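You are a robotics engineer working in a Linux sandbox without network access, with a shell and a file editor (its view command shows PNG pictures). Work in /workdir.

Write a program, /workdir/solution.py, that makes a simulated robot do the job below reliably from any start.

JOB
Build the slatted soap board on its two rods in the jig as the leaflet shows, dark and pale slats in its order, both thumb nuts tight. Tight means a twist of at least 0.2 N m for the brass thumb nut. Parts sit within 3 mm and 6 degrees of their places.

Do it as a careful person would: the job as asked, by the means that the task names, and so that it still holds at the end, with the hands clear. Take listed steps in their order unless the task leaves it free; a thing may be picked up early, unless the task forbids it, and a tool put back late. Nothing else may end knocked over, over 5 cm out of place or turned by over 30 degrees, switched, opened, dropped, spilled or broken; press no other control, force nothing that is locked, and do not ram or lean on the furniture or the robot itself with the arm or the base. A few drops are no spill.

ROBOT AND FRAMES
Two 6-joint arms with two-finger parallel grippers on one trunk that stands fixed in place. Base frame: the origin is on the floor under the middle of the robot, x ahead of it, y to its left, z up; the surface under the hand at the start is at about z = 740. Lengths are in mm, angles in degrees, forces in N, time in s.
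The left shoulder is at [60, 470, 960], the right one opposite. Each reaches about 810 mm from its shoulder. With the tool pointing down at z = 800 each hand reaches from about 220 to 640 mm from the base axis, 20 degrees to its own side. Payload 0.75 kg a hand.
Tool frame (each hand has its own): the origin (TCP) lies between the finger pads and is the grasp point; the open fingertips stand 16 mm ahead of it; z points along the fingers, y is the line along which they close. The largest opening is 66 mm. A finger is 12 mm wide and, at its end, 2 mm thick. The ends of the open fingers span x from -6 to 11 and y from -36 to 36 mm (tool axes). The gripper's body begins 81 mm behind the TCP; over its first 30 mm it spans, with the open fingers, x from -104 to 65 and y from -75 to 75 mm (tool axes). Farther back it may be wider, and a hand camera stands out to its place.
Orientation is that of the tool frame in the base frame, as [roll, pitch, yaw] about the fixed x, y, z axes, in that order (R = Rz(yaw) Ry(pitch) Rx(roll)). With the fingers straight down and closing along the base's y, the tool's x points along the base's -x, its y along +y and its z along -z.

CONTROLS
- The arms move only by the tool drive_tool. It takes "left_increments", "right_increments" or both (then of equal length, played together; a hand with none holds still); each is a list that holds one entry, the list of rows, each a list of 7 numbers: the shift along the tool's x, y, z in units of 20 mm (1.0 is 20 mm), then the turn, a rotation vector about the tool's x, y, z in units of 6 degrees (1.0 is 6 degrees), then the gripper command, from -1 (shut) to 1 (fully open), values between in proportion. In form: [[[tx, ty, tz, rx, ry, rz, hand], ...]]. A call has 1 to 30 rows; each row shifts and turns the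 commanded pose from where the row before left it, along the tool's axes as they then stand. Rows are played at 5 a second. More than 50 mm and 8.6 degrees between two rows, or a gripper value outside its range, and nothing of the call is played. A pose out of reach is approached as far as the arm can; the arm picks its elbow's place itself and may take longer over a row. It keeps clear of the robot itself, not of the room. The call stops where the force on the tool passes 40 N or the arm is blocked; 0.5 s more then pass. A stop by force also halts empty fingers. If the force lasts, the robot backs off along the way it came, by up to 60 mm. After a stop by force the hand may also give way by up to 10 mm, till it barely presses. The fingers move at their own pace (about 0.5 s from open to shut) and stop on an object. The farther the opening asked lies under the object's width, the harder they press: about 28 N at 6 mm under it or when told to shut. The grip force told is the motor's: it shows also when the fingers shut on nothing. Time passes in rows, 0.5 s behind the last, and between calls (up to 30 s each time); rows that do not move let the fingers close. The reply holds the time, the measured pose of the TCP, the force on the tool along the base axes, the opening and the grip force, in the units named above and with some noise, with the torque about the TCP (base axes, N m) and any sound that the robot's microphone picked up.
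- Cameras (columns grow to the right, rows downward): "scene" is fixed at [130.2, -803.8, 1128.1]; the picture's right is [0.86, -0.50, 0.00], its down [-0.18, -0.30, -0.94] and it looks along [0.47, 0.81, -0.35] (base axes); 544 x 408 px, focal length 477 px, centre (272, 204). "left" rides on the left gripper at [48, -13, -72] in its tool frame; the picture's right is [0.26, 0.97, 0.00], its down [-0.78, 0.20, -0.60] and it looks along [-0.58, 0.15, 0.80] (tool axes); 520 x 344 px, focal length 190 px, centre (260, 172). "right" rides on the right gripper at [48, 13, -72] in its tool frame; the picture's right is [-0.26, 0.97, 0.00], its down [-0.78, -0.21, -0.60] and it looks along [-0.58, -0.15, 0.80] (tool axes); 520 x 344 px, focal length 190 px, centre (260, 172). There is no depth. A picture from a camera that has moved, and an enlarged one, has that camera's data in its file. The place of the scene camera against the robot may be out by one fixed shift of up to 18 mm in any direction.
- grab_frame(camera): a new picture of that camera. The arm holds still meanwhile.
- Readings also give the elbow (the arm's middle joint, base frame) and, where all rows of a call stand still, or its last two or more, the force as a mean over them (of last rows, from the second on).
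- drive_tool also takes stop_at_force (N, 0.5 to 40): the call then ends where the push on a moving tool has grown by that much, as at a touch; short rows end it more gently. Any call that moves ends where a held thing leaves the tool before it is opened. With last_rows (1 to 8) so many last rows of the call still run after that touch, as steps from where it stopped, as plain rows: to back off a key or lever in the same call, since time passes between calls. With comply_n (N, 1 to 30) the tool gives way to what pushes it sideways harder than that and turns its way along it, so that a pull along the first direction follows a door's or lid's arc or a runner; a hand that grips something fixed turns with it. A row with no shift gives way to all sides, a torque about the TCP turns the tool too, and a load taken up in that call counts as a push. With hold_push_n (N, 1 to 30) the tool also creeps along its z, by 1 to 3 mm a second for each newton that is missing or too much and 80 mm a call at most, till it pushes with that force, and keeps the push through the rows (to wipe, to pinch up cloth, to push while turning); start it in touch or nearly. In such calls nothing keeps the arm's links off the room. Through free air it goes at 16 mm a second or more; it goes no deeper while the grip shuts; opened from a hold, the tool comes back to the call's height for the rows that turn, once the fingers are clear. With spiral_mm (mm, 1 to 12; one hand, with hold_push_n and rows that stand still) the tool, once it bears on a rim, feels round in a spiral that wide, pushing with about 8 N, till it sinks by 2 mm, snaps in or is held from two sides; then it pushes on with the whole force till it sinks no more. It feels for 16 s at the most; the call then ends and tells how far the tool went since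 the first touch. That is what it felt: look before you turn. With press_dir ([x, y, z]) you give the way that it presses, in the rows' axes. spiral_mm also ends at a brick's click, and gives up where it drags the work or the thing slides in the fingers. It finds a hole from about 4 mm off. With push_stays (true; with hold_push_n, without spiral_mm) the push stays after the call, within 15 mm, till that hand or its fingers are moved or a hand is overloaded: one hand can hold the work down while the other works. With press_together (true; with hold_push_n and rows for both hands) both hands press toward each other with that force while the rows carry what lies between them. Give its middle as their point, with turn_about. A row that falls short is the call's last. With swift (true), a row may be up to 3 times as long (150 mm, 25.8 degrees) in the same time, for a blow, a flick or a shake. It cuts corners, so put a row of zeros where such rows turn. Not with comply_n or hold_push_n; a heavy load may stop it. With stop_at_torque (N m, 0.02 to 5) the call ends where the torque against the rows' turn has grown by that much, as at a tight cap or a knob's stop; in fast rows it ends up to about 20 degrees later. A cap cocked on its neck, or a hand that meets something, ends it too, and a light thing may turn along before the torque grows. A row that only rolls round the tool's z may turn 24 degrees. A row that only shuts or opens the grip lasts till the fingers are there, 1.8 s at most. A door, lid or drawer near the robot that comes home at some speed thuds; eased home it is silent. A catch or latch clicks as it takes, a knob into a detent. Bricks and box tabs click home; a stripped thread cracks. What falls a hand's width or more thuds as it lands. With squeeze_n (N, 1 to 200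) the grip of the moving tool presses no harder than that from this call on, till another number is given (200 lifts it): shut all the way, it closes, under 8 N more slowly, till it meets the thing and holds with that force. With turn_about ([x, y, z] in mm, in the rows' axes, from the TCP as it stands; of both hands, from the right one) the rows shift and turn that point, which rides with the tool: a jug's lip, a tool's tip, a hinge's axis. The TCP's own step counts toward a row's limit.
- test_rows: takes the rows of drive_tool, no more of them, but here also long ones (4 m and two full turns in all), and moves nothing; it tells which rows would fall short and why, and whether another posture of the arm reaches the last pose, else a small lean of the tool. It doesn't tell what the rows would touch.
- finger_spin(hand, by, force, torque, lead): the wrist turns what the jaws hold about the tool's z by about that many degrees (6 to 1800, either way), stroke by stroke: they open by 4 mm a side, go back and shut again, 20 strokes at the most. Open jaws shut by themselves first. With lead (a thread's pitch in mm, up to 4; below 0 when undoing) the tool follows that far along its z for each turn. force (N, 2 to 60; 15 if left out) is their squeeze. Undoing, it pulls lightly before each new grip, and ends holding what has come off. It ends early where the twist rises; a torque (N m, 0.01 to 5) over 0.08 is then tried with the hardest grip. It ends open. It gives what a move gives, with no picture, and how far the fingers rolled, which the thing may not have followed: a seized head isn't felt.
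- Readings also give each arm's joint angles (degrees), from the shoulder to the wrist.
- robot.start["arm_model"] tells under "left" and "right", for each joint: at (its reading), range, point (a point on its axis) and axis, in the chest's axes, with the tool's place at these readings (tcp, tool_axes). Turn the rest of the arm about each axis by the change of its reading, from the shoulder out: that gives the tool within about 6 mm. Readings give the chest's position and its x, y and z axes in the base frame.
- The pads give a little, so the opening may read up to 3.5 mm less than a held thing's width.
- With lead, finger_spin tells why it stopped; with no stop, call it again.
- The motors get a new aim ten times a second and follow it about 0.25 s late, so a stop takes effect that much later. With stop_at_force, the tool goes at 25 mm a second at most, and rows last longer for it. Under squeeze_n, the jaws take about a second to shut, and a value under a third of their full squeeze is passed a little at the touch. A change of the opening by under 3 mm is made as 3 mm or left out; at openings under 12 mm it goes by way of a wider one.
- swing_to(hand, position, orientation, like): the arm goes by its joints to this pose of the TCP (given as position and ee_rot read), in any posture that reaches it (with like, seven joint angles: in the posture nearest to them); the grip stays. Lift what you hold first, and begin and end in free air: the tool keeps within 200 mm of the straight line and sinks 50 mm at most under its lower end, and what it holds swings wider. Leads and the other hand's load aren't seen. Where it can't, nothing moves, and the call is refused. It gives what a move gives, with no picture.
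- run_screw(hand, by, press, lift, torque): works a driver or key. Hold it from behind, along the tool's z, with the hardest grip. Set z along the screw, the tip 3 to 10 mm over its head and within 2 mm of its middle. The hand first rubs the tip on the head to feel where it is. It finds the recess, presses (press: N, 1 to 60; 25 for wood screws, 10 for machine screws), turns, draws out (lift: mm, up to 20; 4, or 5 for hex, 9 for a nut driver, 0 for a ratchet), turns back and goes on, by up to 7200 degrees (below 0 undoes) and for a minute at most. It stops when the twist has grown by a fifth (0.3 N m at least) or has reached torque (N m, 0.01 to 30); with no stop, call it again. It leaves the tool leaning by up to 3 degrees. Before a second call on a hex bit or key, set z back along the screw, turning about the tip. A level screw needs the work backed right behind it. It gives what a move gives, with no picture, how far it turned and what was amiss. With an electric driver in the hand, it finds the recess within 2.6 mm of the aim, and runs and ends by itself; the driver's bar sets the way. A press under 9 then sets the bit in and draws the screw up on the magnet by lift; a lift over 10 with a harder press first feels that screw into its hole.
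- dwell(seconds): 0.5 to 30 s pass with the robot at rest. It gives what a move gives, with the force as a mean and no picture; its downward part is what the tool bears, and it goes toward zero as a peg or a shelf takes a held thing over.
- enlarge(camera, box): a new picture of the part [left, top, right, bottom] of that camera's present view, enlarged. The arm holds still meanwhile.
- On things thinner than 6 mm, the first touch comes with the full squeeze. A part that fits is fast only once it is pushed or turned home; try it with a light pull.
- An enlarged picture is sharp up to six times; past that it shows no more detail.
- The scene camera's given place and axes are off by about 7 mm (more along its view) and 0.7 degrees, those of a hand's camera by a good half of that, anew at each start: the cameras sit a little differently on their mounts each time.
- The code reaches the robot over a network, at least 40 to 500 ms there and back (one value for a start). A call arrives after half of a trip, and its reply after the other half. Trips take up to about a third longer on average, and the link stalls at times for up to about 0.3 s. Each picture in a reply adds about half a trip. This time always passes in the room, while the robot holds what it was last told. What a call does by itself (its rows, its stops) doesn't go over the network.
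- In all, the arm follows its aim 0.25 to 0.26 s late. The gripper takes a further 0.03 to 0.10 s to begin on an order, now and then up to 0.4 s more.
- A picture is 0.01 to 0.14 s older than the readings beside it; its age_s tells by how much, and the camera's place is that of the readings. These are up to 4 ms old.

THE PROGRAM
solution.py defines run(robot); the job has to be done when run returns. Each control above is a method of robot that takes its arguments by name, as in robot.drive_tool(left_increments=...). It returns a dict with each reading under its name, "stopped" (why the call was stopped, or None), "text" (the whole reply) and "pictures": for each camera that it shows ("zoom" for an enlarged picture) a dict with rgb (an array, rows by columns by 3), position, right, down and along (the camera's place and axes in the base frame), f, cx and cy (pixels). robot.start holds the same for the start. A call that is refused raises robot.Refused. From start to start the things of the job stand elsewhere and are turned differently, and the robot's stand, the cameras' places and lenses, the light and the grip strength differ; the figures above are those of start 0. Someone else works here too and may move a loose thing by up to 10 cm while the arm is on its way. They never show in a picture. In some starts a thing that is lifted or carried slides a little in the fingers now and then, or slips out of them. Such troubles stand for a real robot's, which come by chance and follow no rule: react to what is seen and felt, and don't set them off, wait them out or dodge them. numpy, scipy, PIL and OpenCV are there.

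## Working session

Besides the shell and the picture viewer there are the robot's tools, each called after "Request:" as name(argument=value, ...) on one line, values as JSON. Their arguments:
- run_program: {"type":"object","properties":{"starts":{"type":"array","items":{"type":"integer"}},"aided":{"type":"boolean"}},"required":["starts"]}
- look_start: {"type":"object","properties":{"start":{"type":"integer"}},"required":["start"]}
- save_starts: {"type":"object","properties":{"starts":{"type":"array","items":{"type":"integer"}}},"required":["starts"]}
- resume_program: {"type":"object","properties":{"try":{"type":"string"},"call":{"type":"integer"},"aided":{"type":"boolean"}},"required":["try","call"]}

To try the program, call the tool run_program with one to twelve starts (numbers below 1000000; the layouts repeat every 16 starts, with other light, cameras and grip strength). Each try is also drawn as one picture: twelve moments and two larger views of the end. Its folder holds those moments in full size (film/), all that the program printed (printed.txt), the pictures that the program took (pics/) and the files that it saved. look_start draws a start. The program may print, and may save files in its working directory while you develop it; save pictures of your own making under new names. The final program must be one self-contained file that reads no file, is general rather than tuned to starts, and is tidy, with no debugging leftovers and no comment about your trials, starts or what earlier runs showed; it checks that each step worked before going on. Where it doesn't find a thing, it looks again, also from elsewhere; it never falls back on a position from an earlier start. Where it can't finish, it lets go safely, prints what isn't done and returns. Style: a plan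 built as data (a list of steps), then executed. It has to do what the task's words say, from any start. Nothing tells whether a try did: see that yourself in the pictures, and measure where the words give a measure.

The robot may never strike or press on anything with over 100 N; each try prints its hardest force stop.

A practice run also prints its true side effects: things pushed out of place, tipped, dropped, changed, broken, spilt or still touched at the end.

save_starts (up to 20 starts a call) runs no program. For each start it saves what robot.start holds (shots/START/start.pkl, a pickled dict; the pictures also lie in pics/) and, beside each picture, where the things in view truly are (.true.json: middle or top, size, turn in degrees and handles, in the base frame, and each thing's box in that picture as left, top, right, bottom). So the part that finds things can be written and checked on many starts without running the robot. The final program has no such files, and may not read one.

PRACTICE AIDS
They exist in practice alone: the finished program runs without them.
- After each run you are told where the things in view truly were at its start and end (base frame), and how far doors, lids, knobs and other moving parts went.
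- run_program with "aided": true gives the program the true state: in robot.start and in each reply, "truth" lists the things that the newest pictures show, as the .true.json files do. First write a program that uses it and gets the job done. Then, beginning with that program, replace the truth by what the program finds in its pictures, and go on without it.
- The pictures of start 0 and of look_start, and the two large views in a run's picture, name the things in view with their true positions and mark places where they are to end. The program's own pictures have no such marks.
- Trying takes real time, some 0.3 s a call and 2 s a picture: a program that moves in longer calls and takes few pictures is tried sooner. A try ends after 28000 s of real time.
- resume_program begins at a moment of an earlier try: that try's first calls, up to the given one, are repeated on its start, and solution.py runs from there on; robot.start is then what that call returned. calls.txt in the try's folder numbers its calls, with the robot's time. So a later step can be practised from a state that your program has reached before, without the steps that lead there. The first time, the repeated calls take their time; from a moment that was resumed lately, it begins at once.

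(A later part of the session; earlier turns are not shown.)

```bash
cd /workdir; cat src/10_base.py src/50_arm.py
```

```text
"""Builds the slatted soap board on the two rods of its jig.

Lengths are in mm and angles in degrees.  Poses are 4 x 4 matrices in the jig's frame: its origin
lies on the floor under the middle of the jig, x points away from the robot and y along the jig.
The arms are calibrated while they work, from the edges of the mat and the jig in every picture.
"""
from contextlib import suppress
from copy import copy
from dataclasses import dataclass
from itertools import chain, groupby, product, repeat

import cv2
import numpy as np
from scipy.spatial.transform import Rotation

# ---------------------------------------------------------------------------------------------
# Sizes of the workplace and the parts

TABLE_Z, MAT_Z, TABLE_FRONT = 740.0, 748.0, -230.0
MAT_LOW, MAT_HIGH = np.array([-190.0, -360.0]), np.array([130.0, 420.0])
RAIL = (28.0, 110.0)                    # half width and half length over both rails
STOP = (20.0, 130.3, 142.3)             # end stops: half width, inner and outer face
JIG_TOP = MAT_Z + 14.0
ROD_Y = {"right": -95.0, "left": 95.0}
ROD_RADIUS, ROD_TOP = 3.0, 915.0
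SLAT = np.array([130.0, 12.0, 9.0])     # half sizes
HOLE_AT, HOLE_RADIUS = 95.0, 3.85
ROUND = {"spacer": (10.0, 5.0), "nut": (13.0, 7.0)}      # radius and half height
NUT_FACE, NUT_COLLAR = 12.55, 4.0       # radius of a nut's flat top, height of its collar
PITCH = 1.5
HANDLE_HALF_WIDTH, HANDLE_THICK = 9.0, 3.0
HANDLE_LINE = np.array([[-107, 3], [-57, 3], [-38, 31], [38, 31], [57, 3], [107, 3.0]])
HALF_WIDTH = {"spacer": 10.0, "nut": 13.0, "slat": 12.0, "handle": 9.0}
UNDERSIDE = {"spacer": -5.0, "nut": -7.0, "slat": -9.0, "handle": 0.0}
HEIGHT = {"spacer": 10.0, "nut": 14.0, "slat": 18.0, "handle": 3.0}      # at the holes
LEAFLET_FRONT = 158.0                   # it leans back from no nearer than this
STAND_FRONT, STAND_TOP = 180.0, 835.0   # the robot's own stand, base frame
X, Y, Z = np.eye(3)
OTHER = {"left": "right", "right": "left"}


class Trouble(Exception):
    """A step went wrong and may be tried again."""


# ---------------------------------------------------------------------------------------------
# Geometry


def turn(vector):
    """Rotation matrix of a rotation vector."""
    return cv2.Rodrigues(np.radians(np.asarray(vector, float)))[0]


def turn_of(matrix):
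    """Rotation vector of a rotation matrix."""
    return Rotation.from_matrix(matrix).as_rotvec(degrees=True)


def spin(axis, angle):
    """Rotation matrices about the axis 0, 1 or 2, for one angle or an array of them."""
    angle = np.radians(angle)
    i, j = (axis + 1) % 3, (axis + 2) % 3
    out = np.zeros(np.shape(angle) + (3, 3))
    out[..., axis, axis] = 1
    out[..., i, i] = out[..., j, j] = np.cos(angle)
    out[..., j, i], out[..., i, j] = np.sin(angle), -np.sin(angle)
    return out


def pose(position=(0, 0, 0), rotation=np.eye(3)):
    position = np.asarray(position, float)
    out = np.zeros(np.broadcast_shapes(position.shape[:-1], rotation.shape[:-2]) + (4, 4))
    out[..., :3, :3], out[..., :3, 3], out[..., 3, 3] = rotation, position, 1
    return out


def inverse(frame):
    return np.linalg.inv(frame)


def carry(frame, points):
    """Points given in a frame (or in each of many frames), in the frame's parent."""
    points = np.asarray(points, float)
    if points.ndim == 1:
        return frame[..., :3, :3] @ points + frame[..., :3, 3]
    return points @ np.swapaxes(frame[..., :3, :3], -1, -2) + frame[..., None, :3, 3]


def shifted(frame, offset):
    out = frame.copy()
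    out[..., :3, 3] += offset
    return out


def nudged(frame, step):
    """The frame shifted by step[:3] and turned about its own origin by step[3:]."""
    return pose(frame[:3, 3] + step[:3], turn(step[3:]) @ frame[:3, :3])


def unit(vector):
    return vector / np.maximum(np.linalg.norm(vector, axis=-1, keepdims=True), 1e-9)


def angle_between(a, b):
    return np.degrees(np.arccos(np.clip(np.sum(unit(a) * unit(b), axis=-1), -1, 1)))


def combinations(*values):
    """All combinations of the values, one array for each list of them."""
    return np.array(list(product(*values)), float).T


def leaning(heading, tilt):
    """Tool axes: fingers down, tilted towards the heading; a positive tilt has the camera on top."""
    return spin(2, heading) @ spin(1, 180.0 - np.asarray(tilt, float)) @ spin(2, 180.0)


# ---------------------------------------------------------------------------------------------
# Kinematics, in the base frame

UPPER_ARM, ELBOW_OFFSET, FOREARM, WRIST = 305.85, 11.227, 300.0, 200.0
SHOULDER = {"left": np.array([60.0, 470.0, 960.3]), "right": np.array([60.0, -470.0, 960.3])}
JOINT_SIGN = {"left": np.array([-1, 1, 1, -1, 1, -1]), "right": np.ones(6)}
JOINT_LOW = np.array([-120.0, -60.0, 20.0, -168.0, -98.0, -168.0])
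JOINT_HIGH = np.array([120.0, 66.0, 165.0, 168.0, 98.0, 168.0])


def linkage(hand, q):
    """A point on each joint's axis, the axes and the tool's pose, for one posture or many."""
    q = np.asarray(q, float)
    base = spin(2, q[..., 0])
    upper = base @ spin(1, q[..., 1] + ELBOW_OFFSET)
    fore = base @ spin(1, q[..., 1] + q[..., 2])
    rolled = fore @ spin(2, q[..., 3])
    tool = rolled @ spin(1, q[..., 4]) @ spin(2, q[..., 5])
    elbow = SHOULDER[hand] + UPPER_ARM * upper[..., 2]
    wrist = elbow + FOREARM * fore[..., 2]
    shoulder = np.broadcast_to(SHOULDER[hand], elbow.shape)
    points = np.stack([shoulder, shoulder, elbow, wrist, wrist, wrist], -2)
    axes = np.stack([base[..., 2], base[..., 1], base[..., 1], fore[..., 2], rolled[..., 1],
                     tool[..., 2]], -2)
    return points, axes, pose(wrist + WRIST * tool[..., 2], tool)


def forward(hand, q):
    return linkage(hand, q)[2]


def backward(hand, tool, near, alike=False):
    """Joint angles for tool poses; NaN where a pose is out of reach.

    The wrist is bent the way that is nearer to the given posture or, with alike, as in it.
    """
    wrist = tool[..., :3, 3] - WRIST * tool[..., :3, 2] - SHOULDER[hand]
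    cosine = (np.sum(wrist ** 2, -1) - UPPER_ARM ** 2 - FOREARM ** 2) / (2 * UPPER_ARM * FOREARM)
    bend = np.arccos(np.where(np.abs(cosine) < 1, cosine, np.nan))
    lift = (np.arctan2(np.hypot(wrist[..., 0], wrist[..., 1]), wrist[..., 2])
            - np.arctan2(FOREARM * np.sin(bend), UPPER_ARM + FOREARM * np.cos(bend)))
    heading = np.degrees(np.arctan2(wrist[..., 1], wrist[..., 0]))
    lift, bend = np.degrees(lift) - ELBOW_OFFSET, np.degrees(bend) + ELBOW_OFFSET
    rest = np.swapaxes(spin(2, heading) @ spin(1, lift + bend), -1, -2) @ tool[..., :3, :3]
    one, other = (np.stack([
        heading, lift, bend, np.degrees(np.arctan2(way * rest[..., 1, 2], way * rest[..., 0, 2])),
        way * np.degrees(np.arccos(np.clip(rest[..., 2, 2], -1, 1))),
        np.degrees(np.arctan2(way * rest[..., 2, 1], -way * rest[..., 2, 0]))], -1) for way in (1, -1))
    far = [np.abs(q - near)[..., 3:].max(-1) + 12 * np.maximum(np.abs(q[..., [3, 5]]).max(-1) - 155, 0)
           for q in (one, other)]
    return np.where(near[..., 4:5] > 0 if alike else (far[0] <= far[1])[..., None], one, other)


def joint_rooms(q):
    """Degrees left to each joint's limit, and to a wrist that is too straight to steer."""
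    room = np.minimum(q - JOINT_LOW, JOINT_HIGH - q)
    room[..., 4] = np.minimum(room[..., 4], np.abs(q[..., 4]) - 12)
    return np.nan_to_num(room, nan=-99.0)


def jacobian(hand, q, point):
    """Shift of a point on the hand and turn of the hand for one degree of each joint."""
    points, axes, _ = linkage(hand, q)
    return np.vstack([np.radians(np.cross(axes, point - points)).T, axes.T])


def gravity_torque(hand, q):
    """Rough torque of the arm's own weight on each joint, N m."""
    points, axes, tool = linkage(hand, q)
    shoulder, elbow, wrist = (points[..., i, :] for i in (1, 2, 3))
    links = ((0.80, 0.32 * shoulder + 0.68 * elbow, 2), (0.75, 0.4 * elbow + 0.6 * wrist, 3),
             (0.75, carry(tool, [-10, 0, -100]), 6))
    torque = 0.0
    for mass, centre, joints in links:
        moment = np.cross(centre[..., None, :] - points, -9.81e-3 * mass * Z)
        torque = torque + np.sum(moment * axes, -1) * (np.arange(6) < joints)
    return torque


def read_tool(hand, reply):
    rotation = Rotation.from_euler("xyz", reply[hand + "_ee_rot"], degrees=True).as_matrix()
    return pose(reply[hand + "_position"], rotation)


def refine_joints(hand, q, tool, angle_noise, joint_noise):
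    """Joint angles that agree with the rounded reading q and with a read pose of the tool."""
    for _ in range(2):
        model = forward(hand, q)
        weight = np.r_[[1 / 0.07] * 3, [1 / angle_noise] * 3]
        error = np.r_[tool[:3, 3] - model[:3, 3], turn_of(tool[:3, :3] @ model[:3, :3].T)]
        matrix = np.vstack([jacobian(hand, q, model[:3, 3]) * weight[:, None],
                            np.eye(6) / joint_noise])
        q = q + np.linalg.lstsq(matrix, np.r_[error * weight, np.zeros(6)], rcond=None)[0]
    return q


def read_joints(hand, reply):
    q = np.array(reply[hand + "_joint angles"], float)[[0, 1, 3, 4, 5, 6]] * JOINT_SIGN[hand]
    return refine_joints(hand, q, read_tool(hand, reply), 0.04, 0.1)


# ---------------------------------------------------------------------------------------------
# Moving an arm

OPEN = 66.0
PINCH = np.array([3.7, 0.0, 16.0])      # between the middles of the fingertips, tool frame
BENT = 10.0                             # rows cannot steer a wrist that is straighter than this


def row_between(a, b, opening):
    """The row of drive_tool that leads from one tool pose to another."""
    step = inverse(a) @ b
    return [*map(float, np.r_[step[:3, 3] / 20, turn_of(step[:3, :3]) / 6]),
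            float(np.clip(opening / 33 - 1, -1, 1))]


class Arm:
    """One arm.  Its joints stick within a band about their command, which every move allows for."""

    SAG = np.array([0.0, 0.135, 0.18, 0.6, 0.0, 0.0])       # degrees for each N m
    FRICTION = np.array([0.15, 0.3, 0.28, 0.17, 0.1, 0.12]) # half of the band
    LOADED = np.array([0.0, 0.07, 0.0, 0.0, 0.0, 0.0])      # and its growth for each N m
    SCATTER = np.array([0.05, 0.1, 0.12, 0.25, 0.2, 0.25])  # of where a joint comes to rest

    def __init__(self, cell, hand):
        self.cell, self.hand, self.calibration = cell, hand, cell.calibration
        self.q, self.opening, self.asked_opening = np.zeros(6), OPEN, OPEN
        self.command = None         # the commanded joint angles, where known
        self.load, self.grip = None, None       # the held part and its pose in the tool's frame
        self.band = np.column_stack([np.zeros(6), self.FRICTION])
        self.band_cover = np.tile(np.diag([0.2, 0.15]) ** 2, (6, 1, 1))

    def read(self, reply):
        self.q, self.opening = read_joints(self.hand, reply), reply[self.hand + "_opening"]
        self.carry_load()

    def carry_load(self):
        if self.load:
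            self.load.frame = self.tool() @ self.grip

    def tool(self, q=None):
        return self.calibration.tool(self.hand, self.q if q is None else q)

    def joints(self, tool, like=None):
        """Postures for tool poses, with the wrist bent like in a given one, else the handier way."""
        return self.calibration.joints(self.hand, tool, self.q if like is None else like, like is not None)

    def aim(self, q, way=0.0):
        """The command that brings the joints to q when they move in the given senses."""
        torque = gravity_torque(self.hand, q)
        return (q - self.SAG * torque - self.band[:, 0]
                + (self.band[:, 1] + self.LOADED * np.abs(torque)) * way)

    def learn_band(self, goal, way):
        """Corrects the band of each joint that has just moved by how far it missed its goal."""
        self.band_cover += np.diag([0.04, 0.025]) ** 2
        for j in np.flatnonzero(way):
            slope, cover = np.array([1.0, -way[j]]), self.band_cover[j]
            gain = cover @ slope / (slope @ cover @ slope + self.SCATTER[j] ** 2)
            self.band[j] += gain * np.clip(self.q[j] - goal[j], -1.0, 1.0)
            self.band_cover[j] = cover - np.outer(gain, slope @ cover)

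    def swing(self, q):
        """Takes the joints straight to a near posture, if need be through a straight wrist."""
        command, self.command = self.aim(q), None
        tool = forward(self.hand, command)
        angles = Rotation.from_matrix(tool[:3, :3]).as_euler("xyz", degrees=True)
        reply = self.cell.call("swing_to", hand=self.hand, position=tool[:3, 3].tolist(),
                               orientation=angles.tolist(),
                               like=np.insert(command * JOINT_SIGN[self.hand], 2, 0.0).tolist())
        if reply["stopped"] or np.abs(self.q - q).max() > 15:
            raise Trouble(f"the {self.hand} arm did not take its posture")
        self.command = command

    def rows(self, commands, openings):
        """The rows that play joint commands, one for each where it is short enough."""
        rows, limit = [], np.array([2.4, 1.4])
        for command, self.asked_opening in zip(commands, openings):
            for parts in range(1, 200):
                tools = forward(self.hand, np.linspace(self.command, command, parts + 1))
                new = [row_between(a, b, self.asked_opening) for a, b in zip(tools, tools[1:])]
                if np.all(np.linalg.norm(np.reshape(np.array(new)[:, :6], (-1, 2, 3)), axis=2) < limit):
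                    break
            rows, self.command = rows + new, command
        return rows

    def play(self, commands, openings, **options):
        return drive({self: self.rows(commands, openings)}, **options)

    def lengths(self, path):
        """The way along a path to each of its postures, with turns counted as mm too."""
        tools = forward(self.hand, path)
        turns = np.linalg.norm(turn_of(np.swapaxes(tools[:-1, :3, :3], 1, 2) @ tools[1:, :3, :3]), axis=1)
        steps = np.max([np.linalg.norm(np.diff(tools[:, :3, 3], axis=0), axis=1), 5.5 * turns,
                        3.0 * np.abs(np.diff(path, axis=0)).max(1)], axis=0)
        return np.r_[0, np.cumsum(steps + 1e-6)]

    def paced(self, path, count):
        """So many postures on the way through a path, one a row, slower at both ends."""
        path = np.vstack([self.q, path])
        along = self.lengths(path)
        speed = np.minimum(np.minimum(np.arange(count), np.arange(count)[::-1]) + 1.0, 2.0)
        stations = np.cumsum(speed) / speed.sum() * along[-1]
        return np.column_stack([np.interp(stations, along, joint) for joint in path.T])

    def row_count(self, path, pace):
        """How many rows a path takes at up to pace mm a row."""
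        length = self.lengths(np.vstack([self.q, path]))[-1]
        return int(np.ceil(length / pace + (0.9 if length > pace / 2 else 0)))

    def steer(self, postures):
        """Commands that lead through postures, and the senses in which the joints last move."""
        if self.command is None:
            self.swing(self.q)
        turning, way, commands = self.q, np.zeros(6), []
        for q in postures:
            way = np.where(np.abs(q - turning) > 0.04, np.sign(q - turning), way)
            turning = np.where((np.abs(q - turning) > 0.04) | (way * (q - turning) > 0), q, turning)
            commands.append(self.aim(q, way))
        return commands, way

    def line(self, goal, start=None):
        """Postures on the straight way to a tool pose, from a posture or from the present one."""
        near = self.q if start is None else start
        start = self.tool(near)
        step = np.r_[goal[:3, 3] - start[:3, 3], turn_of(goal[:3, :3] @ start[:3, :3].T)]
        count = int(np.linalg.norm(step[:3]) / 6 + np.linalg.norm(step[3:]) / 3) + 1
        tools = np.array([nudged(start, step * (k + 1) / count) for k in range(count)])
        path = self.joints(tools, near)
        if joint_rooms(path).min() < -7 or np.abs(np.diff([near, *path], axis=0)).max() > 25:
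            raise Trouble(f"the {self.hand} arm does not reach that far")
        return path

    def slide(self, offset):
        """Postures that shift the tool along an offset, as far as the arm can."""
        path = self.joints(pose(np.linspace(0, 1, 9)[1:, None] * offset) @ self.tool(), self.q)
        return np.vstack([self.q, path[np.cumprod(joint_rooms(path).min(1) > -7) > 0]])

    def climbs(self, q):
        """Ways to leave a posture: as it is and, where the arm can, straight up a bit or over the rods."""
        tool = self.tool(q)
        paths = [self.joints(pose(np.linspace(0, rise, 10)[:, None] * Z) @ tool, q)
                 for rise in (60, ROD_TOP + 45 - tool[2, 3]) if rise >= 60]
        return [q[None]] + [path for path in paths if np.isfinite(effort(path))]

    def go(self, path, pace=20.0, **options):
        follow({self: path}, pace, **options)

    def put(self, frame, pace=20.0, **options):
        """Takes the load straight to a pose."""
        self.go(self.line(frame @ inverse(self.grip)), pace, **options)

    def settle(self, goal, point, tolerance, tries=3, **options):
        """Goes to a tool pose, and again until a point in the tool's frame is near enough."""
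        for _ in range(tries):
            self.go(self.line(goal), **options)
            miss = carry(self.tool(), point) - carry(goal, point)
            if np.hypot(miss[0], miss[1]) < tolerance and abs(miss[2]) < 1.5 * tolerance + 0.5:
                break

    def set_jaws(self, opening):
        """Opens or shuts the fingers with the arm at rest."""
        self.play(self.steer([self.q])[0], [opening])


def drive(plans, **options):
    """Plays the rows of one arm or of both; returns why the robot stopped, if it did."""
    count, cell = max(map(len, plans.values())), next(iter(plans)).cell
    plans = {arm: rows + [[0.0] * 6 + rows[-1][6:]] * (count - len(rows)) for arm, rows in plans.items()}
    for first in range(0, count, 30):
        reply = cell.call("drive_tool", **options, **{
            arm.hand + "_increments": [rows[first:first + 30]] for arm, rows in plans.items()})
        astray = "out of reach" in reply["text"] or first + 30 >= count and any(
            np.abs(arm.q - arm.command).max() > 15 for arm in plans)
        if reply["stopped"] or astray:
            for arm in plans:
                arm.command = None
            return reply["stopped"] or "it did not follow its rows"
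    return None


def follow(paths, pace, opening=None, free=True):
    """Moves one arm or both, in step, through their postures and lets them come to rest.

    A new opening is taken halfway; free tells that nothing is in the way.
    """
    count, plans, ways = max(arm.row_count(path, pace) for arm, path in paths.items()), {}, {}
    for arm, path in paths.items():
        commands, ways[arm] = arm.steer(arm.paced(path, count))
        later = arm.asked_opening if opening is None else opening
        plans[arm] = arm.rows(commands + [commands[-1], commands[-1], arm.aim(path[-1])],
                              chain([arm.asked_opening] * (count // 2), repeat(later)))
    stopped = drive(plans)
    if stopped:
        raise Trouble(f"an arm was stopped: {stopped}")
    if free:
        for arm, path in paths.items():
            arm.learn_band(path[-1], ways[arm])


# ---------------------------------------------------------------------------------------------
# Keeping clear


def beads(a, b, radius, step):
    """Spheres in a row, each as a centre and a radius."""
    count = int(np.linalg.norm(np.subtract(b, a)) / step) + 2
    return np.column_stack([np.linspace(a, b, count), np.full(count, radius)])


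def hand_spheres(hand, opening):
    """Spheres that stand for the gripper, in the tool's frame, with a little air about its body."""
    camera = [57.0, 15.0 if hand == "right" else -15.0, -85.0]
    rows = [beads([x, -63, -89], [x, 63, -89], 17, 14) for x in (-9, 9)]
    rows += [beads([-22, 0, -98], [22, 0, -98], 15, 14), beads([-8, 0, -120], [-8, 0, -200], 34, 20),
             beads([25, 0, -92], camera, 7, 8), [[*camera, 14.0]]]
    rows += [beads([-70, y, -128], [-99, y, -112], 19, 14) for y in (-8, 8)]
    for side in (-1, 1):
        for k in range(len(FINGER) - 1):
            upper, lower = finger_corners(opening, side, [k, k + 1]).reshape(2, 4, 3)
            rows += [beads(a, b, 1.5 * k, 5 + 4 * k) for a, b in zip(upper, lower)]
            rows += [beads(upper[2:].mean(0), lower[2:].mean(0), 1.5 * k, 5 + 4 * k)]
    return np.vstack(rows)


def part_spheres(part):
    """Spheres that stand for a held part, in its own frame."""
    if part.kind == "slat":
        return np.vstack([beads([-122, y, 0], [122, y, 0], 9, 9) for y in (-3.5, 3.5)])
    if part.kind == "handle":
        return np.vstack([beads([a[0], y, a[1] - 1], [b[0], y, b[1] - 1], 2, 6) for y in (-7, 7)
                          for a, b in zip(HANDLE_LINE, HANDLE_LINE[1:])])
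    radius, half = ROUND[part.kind]
    return np.column_stack([edge_ring(0 * Z, radius - half, ANY, ANY, 8)[:, :3], np.full(8, half)])


def upright_box(low, high):
    return pose((np.array(low, float) + high) / 2), (np.array(high, float) - low) / 2


def distances(points, radii, boxes, far=30.0):
    """For each set of spheres, the least distance to any of the boxes, if it is not far."""
    least = np.full(len(points), far)
    if not len(points):
        return least
    low, high = (points - radii[:, None]).min(0) - far, (points + radii[:, None]).max(0) + far
    for frame, half in boxes:
        extent = np.abs(frame[:3, :3]) @ half
        near = np.all((frame[:3, 3] + extent > low) & (frame[:3, 3] - extent < high), 1)
        if near.any():
            x, y, z = np.moveaxis(np.abs((points[:, near] - frame[:3, 3]) @ frame[:3, :3]) - half, -1, 0)
            gap = (np.sqrt(sum(np.maximum(beyond, 0) ** 2 for beyond in (x, y, z)))
                   + np.minimum(np.maximum(np.maximum(x, y), z), 0))
            least = np.minimum(least, (gap - radii[near]).min(1))
    return least


def effort(q):
    """How awkward rows of postures are: near a joint's limit, a straight wrist or a stretched elbow.

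    It is infinite for a row that the arm cannot follow.
    """
    rooms, steps = joint_rooms(q), np.abs(np.diff(q, axis=-2, prepend=q[..., :1, :])).max(-1)
    tight = np.maximum(1 - rooms / [15, 10, 22, 25, 18, 20], 0) ** 2 @ [1, 1, 3, 1, 2, 1]
    return np.where((rooms.min((-1, -2)) > 0) & (steps.max(-1) < 60),
                    tight.max(-1) + steps.sum(-1) / 200, np.inf)


def arch(start, goal, lift):
    """Postures from one to another, with the shoulder raised by some degrees on the way."""
    share = np.linspace(0, 1, int(np.abs(goal - start).max() / 2.5) + 8)[:, None]
    if not lift:
        return start + (goal - start) * share
    path = start + (goal - start) * np.clip((share - 0.14) / 0.72, 0, 1)
    top = max(min(start[1], goal[1]) - lift + 8, JOINT_LOW[1])
    raised = np.clip(path[:, 1] - lift, JOINT_LOW[1], top)
    path[:, 1] += np.clip(np.minimum(share, 1 - share)[:, 0] / 0.28, 0, 1) * (raised - path[:, 1])
    return path


def kept_bent(path):
    """The path with the wrist bent, save for one straight posture wherever it changes sides."""
    path = path.copy()
    path[:, 4] = np.copysign(np.maximum(np.abs(path[:, 4]), BENT), path[:, 4])
    flips = np.flatnonzero(np.diff(np.sign(path[:, 4])))
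    return np.insert(path, flips + 1, path[flips] * [1, 1, 1, 1, 0, 1], 0)


def detours(start, goal, count=120):
    """Paths from one posture to another by way of two chance ones near them."""
    chance = np.random.default_rng(2)
    for _ in range(count):
        aside = chance.normal([0, -8, 0, 0, 0, 0], [7, 5, 8, 10, 10, 10], (2, 6))
        first, second = np.clip([start, goal] + aside, JOINT_LOW, JOINT_HIGH)
        yield np.vstack([arch(start, first, 0), arch(first, second, chance.choice([0, 12, 25])),
                         arch(second, goal, 0)])
```

```bash
cd /workdir; cat src/60_cell.py src/70_plans.py
```

```text
# ---------------------------------------------------------------------------------------------
# The workplace

SURVEY = {"right": [(-40, -260), (-205, -250), (-190, -30), (5, -20)],
          "left": [(-30, 300), (-200, 310), (-90, 440)]}
SURVEY_HEIGHT, SURVEY_ASIDE = 942.0, [(0, 0), (-20, 30), (-5, -35)]
PARKING = {"right": (-60.0, -400.0, 980.0), "left": (-60.0, 380.0, 980.0)}


class Cell:
    """The robot and all that is known of its workplace."""

    def __init__(self, robot):
        self.robot, self.calibration = robot, Calibration(robot.start)
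        self.arms = {hand: Arm(self, hand) for hand in SHOULDER}
        self.loose, self.stack, self.surveys = [], [], 0
        self.threaded = None        # a part that was let go on the rods and is yet to be checked
        self.setbacks = []          # places at which a part could not be taken
        for hand in ("right", "left"):
            self.arms[hand].read(robot.start)
            self.interpret(hand, robot.start["pictures"][hand])

    def call(self, name, **arguments):
        try:
            reply = getattr(self.robot, name)(**arguments)
        except self.robot.Refused as refusal:
            raise Trouble(f"{name} was refused: {refusal}") from refusal
        if "left_position" in reply:
            self.reply = reply
            for arm in self.arms.values():
                arm.read(reply)
        return reply

    # --- What is where

    def failures(self, part):
        return sum(np.linalg.norm(place - part.centre) < 15 for place in self.setbacks)

    def rod_boxes(self):
        return [upright_box([-ROD_RADIUS, y - ROD_RADIUS, MAT_Z], [ROD_RADIUS, y + ROD_RADIUS, ROD_TOP])
                for y in ROD_Y.values()]

    def jig_boxes(self):
        return [upright_box([-RAIL[0], -RAIL[1], MAT_Z], [*RAIL, JIG_TOP]),
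                upright_box([-STOP[0], -STOP[2], MAT_Z], [STOP[0], STOP[2], JIG_TOP]),
                upright_box([-SLAT[1], -SLAT[0], MAT_Z], [SLAT[1], SLAT[0], MAT_Z + 2 * SLAT[2]])]

    def stack_boxes(self, skip=()):
        return [box for part in self.stack if part not in skip for box in part.boxes()]

    def room_boxes(self):
        """The table, the mat, the leaflet and the robot's own stand."""
        stand, half = upright_box([-300, -700, 0], [STAND_FRONT, 700, STAND_TOP])
        return [upright_box([TABLE_FRONT, -900, 680], [700, 900, TABLE_Z]),
                upright_box([*MAT_LOW, 700], [*MAT_HIGH, MAT_Z]),
                (pose([LEAFLET_FRONT, 0, TABLE_Z], spin(1, 12)) @ pose([60, 10, 160]),
                 np.array([60.0, 250.0, 160.0])),
                (inverse(self.calibration.jig()) @ stand, half)]

    def arm_boxes(self, arm):
        """Boxes about an arm's hand, forearm and load."""
        tool, opening = arm.tool(), arm.opening / 2 + 22
        points = carry(inverse(self.calibration.jig()), linkage(arm.hand, arm.q)[0])
        along = unit(points[3] - points[2])
        across = unit(np.cross(along, Z))
        boxes = [(pose(points[2:4].mean(0), np.column_stack([along, across, np.cross(along, across)])),
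                  np.array([FOREARM / 2 + 30, 38, 38]))]
        for low, high in (([-28, -opening, -78], [29, opening, 16]), ([-25, -77, -104], [70, 77, -72]),
                          ([-116, -30, -200], [35, 30, -95])):
            frame, half = upright_box(low, high)
            boxes.append((tool @ frame, half))
        return boxes + (arm.load.boxes() if arm.load else [])

    def obstacles(self, arm, skip=(), alone=False):
        """All that an arm can hit; alone leaves out the other arm, which can make way."""
        loose = [(frame, half + [1.5, 1.5, 0]) for part in self.loose if part not in skip
                 for frame, half in part.boxes()]
        other = [(frame, half + 12) for frame, half in self.arm_boxes(self.arms[OTHER[arm.hand]])]
        return (self.room_boxes() + self.jig_boxes() + self.rod_boxes() + self.stack_boxes(skip)
                + loose + ([] if alone else other))

    def clearance(self, arm, q, opening, boxes, load=False):
        """Least distance of the arm in each posture, with or without its load, from the boxes."""
        tools, spheres = arm.tool(q), hand_spheres(arm.hand, opening)
        if load and arm.load:
            held = part_spheres(arm.load)
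            spheres = np.vstack([spheres, np.column_stack([carry(arm.grip, held[:, :3]), held[:, 3]])])
        joints = carry(inverse(self.calibration.jig()), linkage(arm.hand, q)[0])
        forearm = np.linspace(joints[:, 2], joints[:, 3], 8, axis=1)
        return distances(np.hstack([carry(tools, spheres[:, :3]), forearm]),
                         np.r_[spheres[:, 3], np.full(8, 38.0)], boxes)

    # --- Looking

    def landmarks(self, eye):
        slats = [MAT_Z] + [part.centre[2] - SLAT[2] for part in self.stack if part.kind == "slat"]
        low = np.array([-SLAT[1], -SLAT[0], MAT_Z])
        base = box_outline(low, -low * [1, 1, 0] + (MAT_Z + 2 * SLAT[2]) * Z, eye, WOOD, NOT_WOOD,
                           (0, 1), 3, 4, False)
        return [(mat_edges(eye), np.inf), (jig_edges(eye), 16.0)] + [(base, 20.0)] * (len(slats) == 1)

    def cover_up(self, picture):
        """Mask of what may stand before the landmarks."""
        arm = self.arms[picture.hand]
        boxes = self.arm_boxes(self.arms[OTHER[arm.hand]]) + self.rod_boxes()
        mask = boxes_outline(picture, boxes, 2)
        for part in self.loose + self.stack + [arm.load] * bool(arm.load):
            mask |= part.outline(picture, 3)
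        return mask

    def interpret(self, hand, data):
        arm, picture = self.arms[hand], Picture(data, hand, self.calibration.gains[hand])
        self.calibration.absorb(picture, arm.q, arm.opening, self.landmarks, self.cover_up)
        arm.q = picture.q
        arm.carry_load()
        picture.hidden |= boxes_outline(picture, self.arm_boxes(self.arms[OTHER[hand]])[:4])
        picture.blockers = self.jig_boxes() + self.rod_boxes() + [
            box for part in self.stack if part.kind == "slat" for box in part.boxes()]
        return picture

    def view(self, hand):
        """A stand-in for the picture that a hand's camera would take now."""
        picture = Picture(self.robot.start["pictures"][hand])
        picture.camera = self.arms[hand].tool() @ self.calibration.mount(hand)
        return picture

    def look(self, hand, at=None, zoom=3.0):
        """A picture from a hand's camera, enlarged about a point if one is given."""
        if at is None:
            return self.interpret(hand, self.call("grab_frame", camera=hand)["pictures"][hand])
        whole = self.view(hand)
        size = np.round(whole.size / zoom)
        corner = np.clip(np.round(whole.project(at) - size / 2), 0, whole.size - size)
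        box = [int(value) for value in (*corner, *(corner + size))]
        return self.interpret(hand, self.call("enlarge", camera=hand, box=box)["pictures"]["zoom"])

    def gaze(self, hand, points, whole=True, tip=None):
        """Pictures of a hand's camera: the whole view and enlarged ones of those points that it shows.

        If the last of them shows the tip of the given rod, that sharpens the calibration.
        """
        pictures, view = [self.look(hand)] if whole else [], self.view(hand)
        for point in points:
            if view.local(point)[2] > 30 and view.shows(view.project(point), 12):
                zoom = np.clip(np.linalg.norm(view.local(point)) / 38, 3.0, 6.0)
                pictures.append(self.look(hand, point, zoom))
        if tip is not None and len(pictures) > whole:
            seen = find_tip(pictures[-1], tip)
            if seen is not None and np.linalg.norm(seen - tip) < 2.5:
                self.calibration.pin(pictures[-1], seen, tip)
                self.arms[hand].carry_load()
        for picture in pictures:
            picture.camera = pictures[-1].camera
        return pictures

    # --- Getting about

    def choose(self, arm, tools, cost, opening, boxes, air, load=False):
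        """The cheapest row of tool poses that the arm can follow with enough air.

        Returns its index and its first posture, or None.
        """
        q = np.concatenate([arm.joints(tools, way * np.ones(6)) for way in (1, -1)])
        cost = np.tile(cost, 2) + effort(q) + np.nan_to_num(np.abs(q[:, 0] - arm.q).max(-1)) / 150
        order = np.argsort(cost)[:min(np.isfinite(cost).sum(), 800)]
        for first in range(0, len(order), 20):
            batch = order[first:first + 20]
            gaps = self.clearance(arm, q[batch].reshape(-1, 6), opening, boxes, load)
            clear = batch[np.all(gaps.reshape(len(batch), -1) > air, axis=1)]
            if len(clear):
                return clear[0] % len(tools), q[clear[0], 0]
        return None

    def travel(self, arm, goal, opening=None, lead=(), pace=44.0):
        """Takes the arm to a posture, after the lead, over all that stands in the way."""
        start = lead[-1] if len(lead) else arm.q
        boxes, wide = self.obstacles(arm), max(arm.opening, opening or 0)
        paths = [np.vstack([up, arch(up[-1], down[-1], lift), down[::-1]])
                 for up in arm.climbs(start) for down in arm.climbs(goal)
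                 for lift in (0, 5, 10, 16, 24, 34, 45)]
        paths.sort(key=lambda path: arm.lengths(path)[-1])
        ends, best = self.clearance(arm, np.array([start, goal]), wide, boxes, True), (-np.inf, None)
        for path in map(kept_bent, chain(paths, detours(start, goal))):
            along = arm.lengths(path)
            needed = np.minimum(np.minimum(ends[0] - 1 + along / 4, ends[1] - 1 + (along[-1] - along) / 4), 14)
            spare = np.min(self.clearance(arm, path, wide, boxes, True) - needed)
            best = max(best, (spare, path), key=lambda option: option[0])
            if spare >= 0:
                break
        if best[0] < -8:
            raise Trouble(f"no free way for the {arm.hand} arm")
        for side, leg in groupby(np.vstack([*lead, best[1]]), lambda q: np.sign(q[4])):
            leg = np.array(list(leg))
            if side and side * arm.q[4] < BENT / 3:
                arm.swing(leg[0])
            if side:
                arm.go(leg, pace, opening=opening)

    def hover(self, arm, point, heading, opening=None):
        """Puts the fingertips at about a point, with the camera looking down."""
        options = np.array([(heading + aside, tilt, rise) for aside in range(-75, 76, 15)
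                            for tilt in (20, 28, 36, 44) for rise in (0, 30)])
        tools = pose(point + options[:, 2:] * Z, leaning(options[:, 0], options[:, 1])) @ pose(-PINCH)
        cost = ((options[:, 0] - heading) / 40) ** 2 + ((options[:, 1] - 36) / 14) ** 2 + options[:, 2] / 30
        best = self.choose(arm, tools[:, None], cost, OPEN, self.obstacles(arm), 12.0, True)
        if best is None:
            raise Trouble(f"the {arm.hand} arm cannot hover there")
        self.travel(arm, best[1], opening)

    def park(self, hand):
        if self.arms[hand].tool()[1, 3] / PARKING[hand][1] < 0.8:
            self.hover(self.arms[hand], np.array(PARKING[hand]), 0)

    def make_way(self, arm, tools):
        """Parks the other arm if it is near any of the tool poses that this one is to take."""
        other = self.arms[OTHER[arm.hand]]
        side = np.sign(PARKING[other.hand][1])
        if side * other.tool()[1, 3] < max(side * tool[1, 3] for tool in tools) + 220:
            self.park(other.hand)

    def survey(self):
        """Looks over the mat, each time from slightly other places, and lists the loose parts anew."""
        aside, pictures = SURVEY_ASIDE[self.surveys % len(SURVEY_ASIDE)], []
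        self.surveys += 1
        for hand in ("left", "right"):
            self.park(OTHER[hand])
            for place in SURVEY[hand]:
                self.hover(self.arms[hand], np.r_[np.add(place, aside), SURVEY_HEIGHT], 0, OPEN)
                pictures.append(self.look(hand))
        self.loose = find_parts(pictures, self.jig_boxes() + self.rod_boxes() + self.stack_boxes())


# ---------------------------------------------------------------------------------------------
# Planning how a part is taken and where it goes

HOVER, ENTRY = 30.0, 7.0        # heights over a lying part and over the tip of a rod
FINGER_GAP = {"spacer": 1.3, "nut": 3.5, "slat": 2.0, "handle": 21.0}   # over the part's underside


def symmetries(kind, step=15, flips=True):
    """Turns that leave a part looking the same."""
    turns = spin(2, np.arange(0, 360, step if kind in ROUND else 180))
    if kind == "spacer" and flips:
        turns = np.concatenate([turns, spin(0, 180) @ turns])
    return pose(rotation=turns)


def grasp_styles(kind, cramped=False):
    """Poses of the tool in a part's frame, and how much each of them is disliked."""
    if kind in ROUND:
        tilt, rise, out = combinations(range(-78, 79, 4), *([(2.5, 4), (0, 2)] if cramped else [(0, 2.5), [0]]))
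        along = 4.4 * np.sin(np.radians(tilt)) + out * np.sign(tilt)
        cost = np.minimum(((tilt - 38) / 14) ** 2, 1.5 + np.abs(np.abs(tilt) - 38) / 15) + rise + out / 3
    elif kind == "slat":
        tilt, along = combinations(range(-56, 57, 4), (-116, -108, -100, -50, 0))
        rise, cost = 0.0, ((tilt - 36) / 25) ** 2 + np.abs(along + 108) / 25
    else:
        tilt, along = combinations(range(-56, 57, 4), (-18, 0, 18))
        rise, cost = 0.0, ((tilt - 32) / 25) ** 2 + np.abs(along - np.sign(tilt) * 6) / 40
    height = UNDERSIDE[kind] + FINGER_GAP[kind] + rise + 4.75 * np.abs(np.sin(np.radians(tilt)))
    return pose(np.column_stack([along, 0 * along, height]), leaning(0, tilt)) @ pose(-PINCH), cost


def drawn_back(tool, distance=HOVER):
    """Tool poses raised as steeply as they can be without going along the line of the grip."""
    across = tool[..., :3, 1]
    return shifted(tool, distance * unit(Z - across[..., 2:] * across))


def stroke_courses(seat, strokes):
    """Rows of a nut's poses along one stroke, clockwise from above; long strokes cost less."""
    heading, stroke = combinations(range(0, 360, 10), strokes)
    turns = spin(2, heading[:, None] + stroke[:, None] * np.linspace(0.5, -0.5, 7))
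    return seat @ pose(rotation=turns), 240 / stroke - 240 / max(strokes)


def threading_courses(kind, seat):
    """Rows of a part's poses from over the rods to where it is let go; low ones cost less."""
    entry = ROD_TOP + ENTRY - seat[2, 3] - UNDERSIDE[kind]
    if kind == "nut":
        return stroke_courses(shifted(seat, (entry - ENTRY) * Z), (45, 30))
    turned = seat @ symmetries(kind, 10, flips=False)
    drops = [drop for drop in (2, 15, 30, 45, 60) if drop < max(entry - 30, 3)]
    return (np.concatenate([pose(np.linspace(entry, drop, 3)[:, None] * Z) @ turned[:, None]
                            for drop in drops]), np.repeat(drops, len(turned)) / 20)


def resting_courses(kind, spot):
    """Rows of poses that put a part down on the mat; a round one may lean, for it falls flat."""
    if kind in ROUND:
        heading, lean = combinations(range(0, 360, 15), range(-40, 41, 10))
        radius, half = ROUND[kind]
        rise = radius * np.abs(np.sin(np.radians(lean))) + half * (np.cos(np.radians(lean)) - 1)
        low = shifted(spot @ pose(rotation=spin(2, heading) @ spin(1, lean)), (rise[:, None] + 2) * Z)
    else:
        lean, low = np.zeros(2), shifted(spot @ symmetries(kind), 2 * Z)
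    return np.stack([shifted(low, HOVER * Z), low], 1), (lean / 25) ** 2


@dataclass
class Move:
    """How an arm takes a part, and the poses through which it leads the part at the end."""
    arm: Arm
    part: Part
    taken: np.ndarray               # the part's frame, turned by one of its symmetries
    style: np.ndarray               # the tool in that frame
    opening: float
    approach: np.ndarray            # the arm's posture over the part
    course: np.ndarray
    arrival: np.ndarray             # the arm's posture at the start of the course
    cost: float

    @property
    def handy(self):
        """Whether the hand's camera looks down on a round part, as it does on the others."""
        return self.part.kind not in ROUND or 0.33 < self.style[0, 2] < 0.83


def rough_effort(arm, tools):
    """Effort of rows of tool poses with the better of the wrist's two bends, uncalibrated."""
    tools = arm.calibration.jig() @ tools
    return np.minimum(*(effort(backward(arm.hand, tools, way * np.ones(6), True)) for way in (1, -1)))


def hand_gaps(hand, tools, opening, boxes):
    """Least distance from the boxes of the bare hand in each pose."""
    spheres = hand_spheres(hand, opening)
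    return distances(carry(tools, spheres[:, :3]), spheres[:, 3], boxes)


def grasps(cell, arm, part, cramped):
    """Feasible grasps of a part, each as its turned frame, the tool in that, a cost and an opening."""
    styles, style_costs = grasp_styles(part.kind, cramped)
    frames = part.frame @ symmetries(part.kind, 5 if cramped else 15)
    tools = frames[:, None] @ styles
    tools = np.stack([tools, drawn_back(tools), drawn_back(tools, 90)], 2)
    costs = rough_effort(arm, tools[:, :, [1, 0, 2]]) + style_costs + 2 * np.abs(tools[:, :, 0, 2, 1])
    k, j = np.nonzero(np.isfinite(costs) & (tools[:, :, 0, 2, 2] < 0))
    boxes, found = cell.obstacles(arm, [part], alone=True), []
    for air, beside, above in [(8, -0.5, 0)] if cramped else [(14, 0.5, 12), (8, 0.5, 4)]:
        clear, least = np.arange(len(k)), np.full(len(k), 4.0)
        for stage, needed in enumerate((beside, above, above)):
            gaps = hand_gaps(arm.hand, tools[k[clear], j[clear], stage], part.width + air, boxes)
            least[clear] = np.minimum(least[clear], gaps)
            clear = clear[gaps > needed]
        extra = (14 - air) / 6 + (4 - least) * (air < 14)
        found += [(frames[k[n]], styles[j[n]], costs[k[n], j[n]] + extra[n], part.width + air) for n in clear]
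        k, j = np.delete(k, clear), np.delete(j, clear)
    return found


def grasp_options(cell, part):
    """The grasps of each arm; for a round part that is shut in, finer and tighter ones."""
    options = {arm: grasps(cell, arm, part, False) for arm in cell.arms.values()}
    if part.kind in ROUND and sum(map(len, options.values())) < 20:
        options = {arm: found + grasps(cell, arm, part, True) for arm, found in options.items()}
    return options


def plan_move(cell, arm, part, options, courses, course_costs):
    """The best way for an arm to take a part and lead it along one of the courses, or None."""
    boxes, ends, best = cell.obstacles(arm, [part], alone=True), {}, None
    styles = {style.tobytes(): style for _, style, *_ in options}
    leaving = {key: rough_effort(arm, courses @ style) + course_costs for key, style in styles.items()}
    for frame, style, cost, opening in sorted(
            options, key=lambda option: option[2] + leaving[option[1].tobytes()].min()):
        key, tool = style.tobytes(), frame @ style
        if not cost + leaving[key].min() < (best.cost - 0.3 if best else np.inf):
            break
        if key not in ends:
            ends[key] = cell.choose(arm, courses @ style, course_costs, part.width + 8, boxes, 1.5)
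        if ends[key] and (best is None or cost + leaving[key][ends[key][0]] < best.cost):
            start = cell.choose(arm, np.array([[drawn_back(tool), tool]]), [0.0], opening, boxes, -0.6)
            if start:
                course, arrival = ends[key]
                best = Move(arm, part, frame, style, opening, start[1], courses[course], arrival,
                            cost + leaving[key][course])
    return best


def best_move(cell, part, options, courses):
    """The better of the two arms' ways to lead a part along one of the courses, or None."""
    moves = [plan_move(cell, arm, part, options[arm], *courses) for arm in options]
    return min(filter(None, moves), key=lambda move: move.cost, default=None)


def plan_threading(cell, part, seat):
    """A way to take a part straight to its seat, or None."""
    return best_move(cell, part, grasp_options(cell, part), threading_courses(part.kind, seat))


def plan_strokes(cell, nut, seat):
    """The arm, the grasp and the longest stroke for turning a nut that is on its rod."""
    courses, costs = stroke_courses(seat, (130, 110, 95, 80, 70, 60, 50, 40, 30))
    styles, style_costs = grasp_styles("nut")
    usable = (style_costs < 2.2) & (styles[:, 0, 2] > 0)
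    styles, costs = styles[usable], (costs[:, None] + style_costs[usable] / 2).ravel()
    tools = (courses[:, None] @ styles[:, None]).reshape(-1, 7, 4, 4)
    tools = np.concatenate([drawn_back(tools[:, :1]), tools], 1)
    moves, opening = [], nut.width + 13
    for arm in cell.arms.values():
        best = cell.choose(arm, tools, costs, opening, cell.obstacles(arm, [nut], alone=True), 1.0)
        if best:
            course, style = courses[best[0] // len(styles)], styles[best[0] % len(styles)]
            moves.append(Move(arm, nut, course[0], style, opening, best[1], course, best[1], costs[best[0]]))
    if not moves:
        raise Trouble("no arm can turn the nut")
    return min(moves, key=lambda move: move.cost)


def pressing_tools(y, top, heading, tilt):
    """Poses in which shut fingertips touch the end of a slat from above."""
    height = top + 4.75 * np.abs(np.sin(np.radians(tilt)))
    points = np.stack(np.broadcast_arrays(0.0, np.sign(y) * (HOLE_AT + 19), height), -1)
    return pose(points, leaning(heading - 90 * np.sign(y), tilt)) @ pose(-PINCH)


def plan_pressing(cell, arm, seat_top):
    """How an arm can push its end of a slat down the rods.

    Returns its first posture, its tool's pose on the seated slat and how far it stays short of that.
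    """
    heading, tilt, short = combinations(range(-90, 91, 15), range(12, 61, 8), range(0, 61, 15))
    seated = pressing_tools(ROD_Y[arm.hand], seat_top, heading, tilt)
    rises = np.linspace(ROD_TOP + 35 - seat_top, short, 4, axis=1)
    cost = (heading / 50) ** 2 + ((tilt - 36) / 14) ** 2 + short / 10
    best = cell.choose(arm, pose(rises[..., None] * Z) @ seated[:, None], cost, 0.0,
                       cell.obstacles(arm, alone=True), 1.0)
    if best is None:
        raise Trouble(f"the {arm.hand} arm cannot press the slat down")
    return best[1], seated[best[0]], short[best[0]]


def free_spots(cell, part):
    """The part as it would lie at free places of the mat, the nearest to the robot's middle first."""
    headings = (0,) if part.kind in ROUND else range(0, 180, 30)
    x, y, heading = combinations(range(-160, 100, 25), range(-320, 390, 25), headings)
    frames = pose(np.column_stack([x, y, 0 * x + MAT_Z - UNDERSIDE[part.kind]]), spin(2, heading))
    spheres = part_spheres(part)
    points = carry(frames, spheres[:, :3])
    boxes = cell.jig_boxes() + [box for other in cell.loose if other is not part for box in other.boxes()]
    free = ((distances(points, spheres[:, 3], boxes) > 24)
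            & np.all((points[..., :2] > MAT_LOW + 20) & (points[..., :2] < MAT_HIGH - 20), (1, 2)))
    middle = carry(inverse(cell.calibration.jig()), [380.0, 0.0, MAT_Z])
    spots = []
    for frame in sorted(frames[free], key=lambda frame: np.linalg.norm((frame[:3, 3] - middle) * [2, 1, 0])):
        if all(np.linalg.norm(frame - spot.frame, axis=0) @ [80, 0, 0, 1] > 55 for spot in spots):
            spots.append(Part(part.kind, frame, part.shade))
    return spots


def plan_shift(cell, part, seat, stack=None):
    """A way to lay a part down where it is handy for its seat, or None.

    stack is what will be on the rods by the time that it is needed.
    """
    later = copy(cell)
    later.stack, later.loose = stack or cell.stack, [other for other in cell.loose if other is not part]
    options = grasp_options(cell, part)
    for spot in free_spots(cell, part)[:8]:
        move = best_move(cell, part, options, resting_courses(part.kind, spot.frame))
        onward = move and plan_threading(later, spot, seat)
        if onward and onward.handy:
            return move
    return None


def plan_laying(cell, arm):
    """A way to lay down what an arm holds, or None."""
    boxes = cell.obstacles(arm, alone=True)
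    for spot in free_spots(cell, arm.load):
        courses, costs = resting_courses(spot.kind, spot.frame)
        best = cell.choose(arm, courses @ inverse(arm.grip), costs, spot.width + 8, boxes, 0.0)
        if best:
            return Move(arm, arm.load, arm.load.frame, inverse(arm.grip), arm.opening, arm.q,
                        courses[best[0]], best[1], 0.0)
    return None
```

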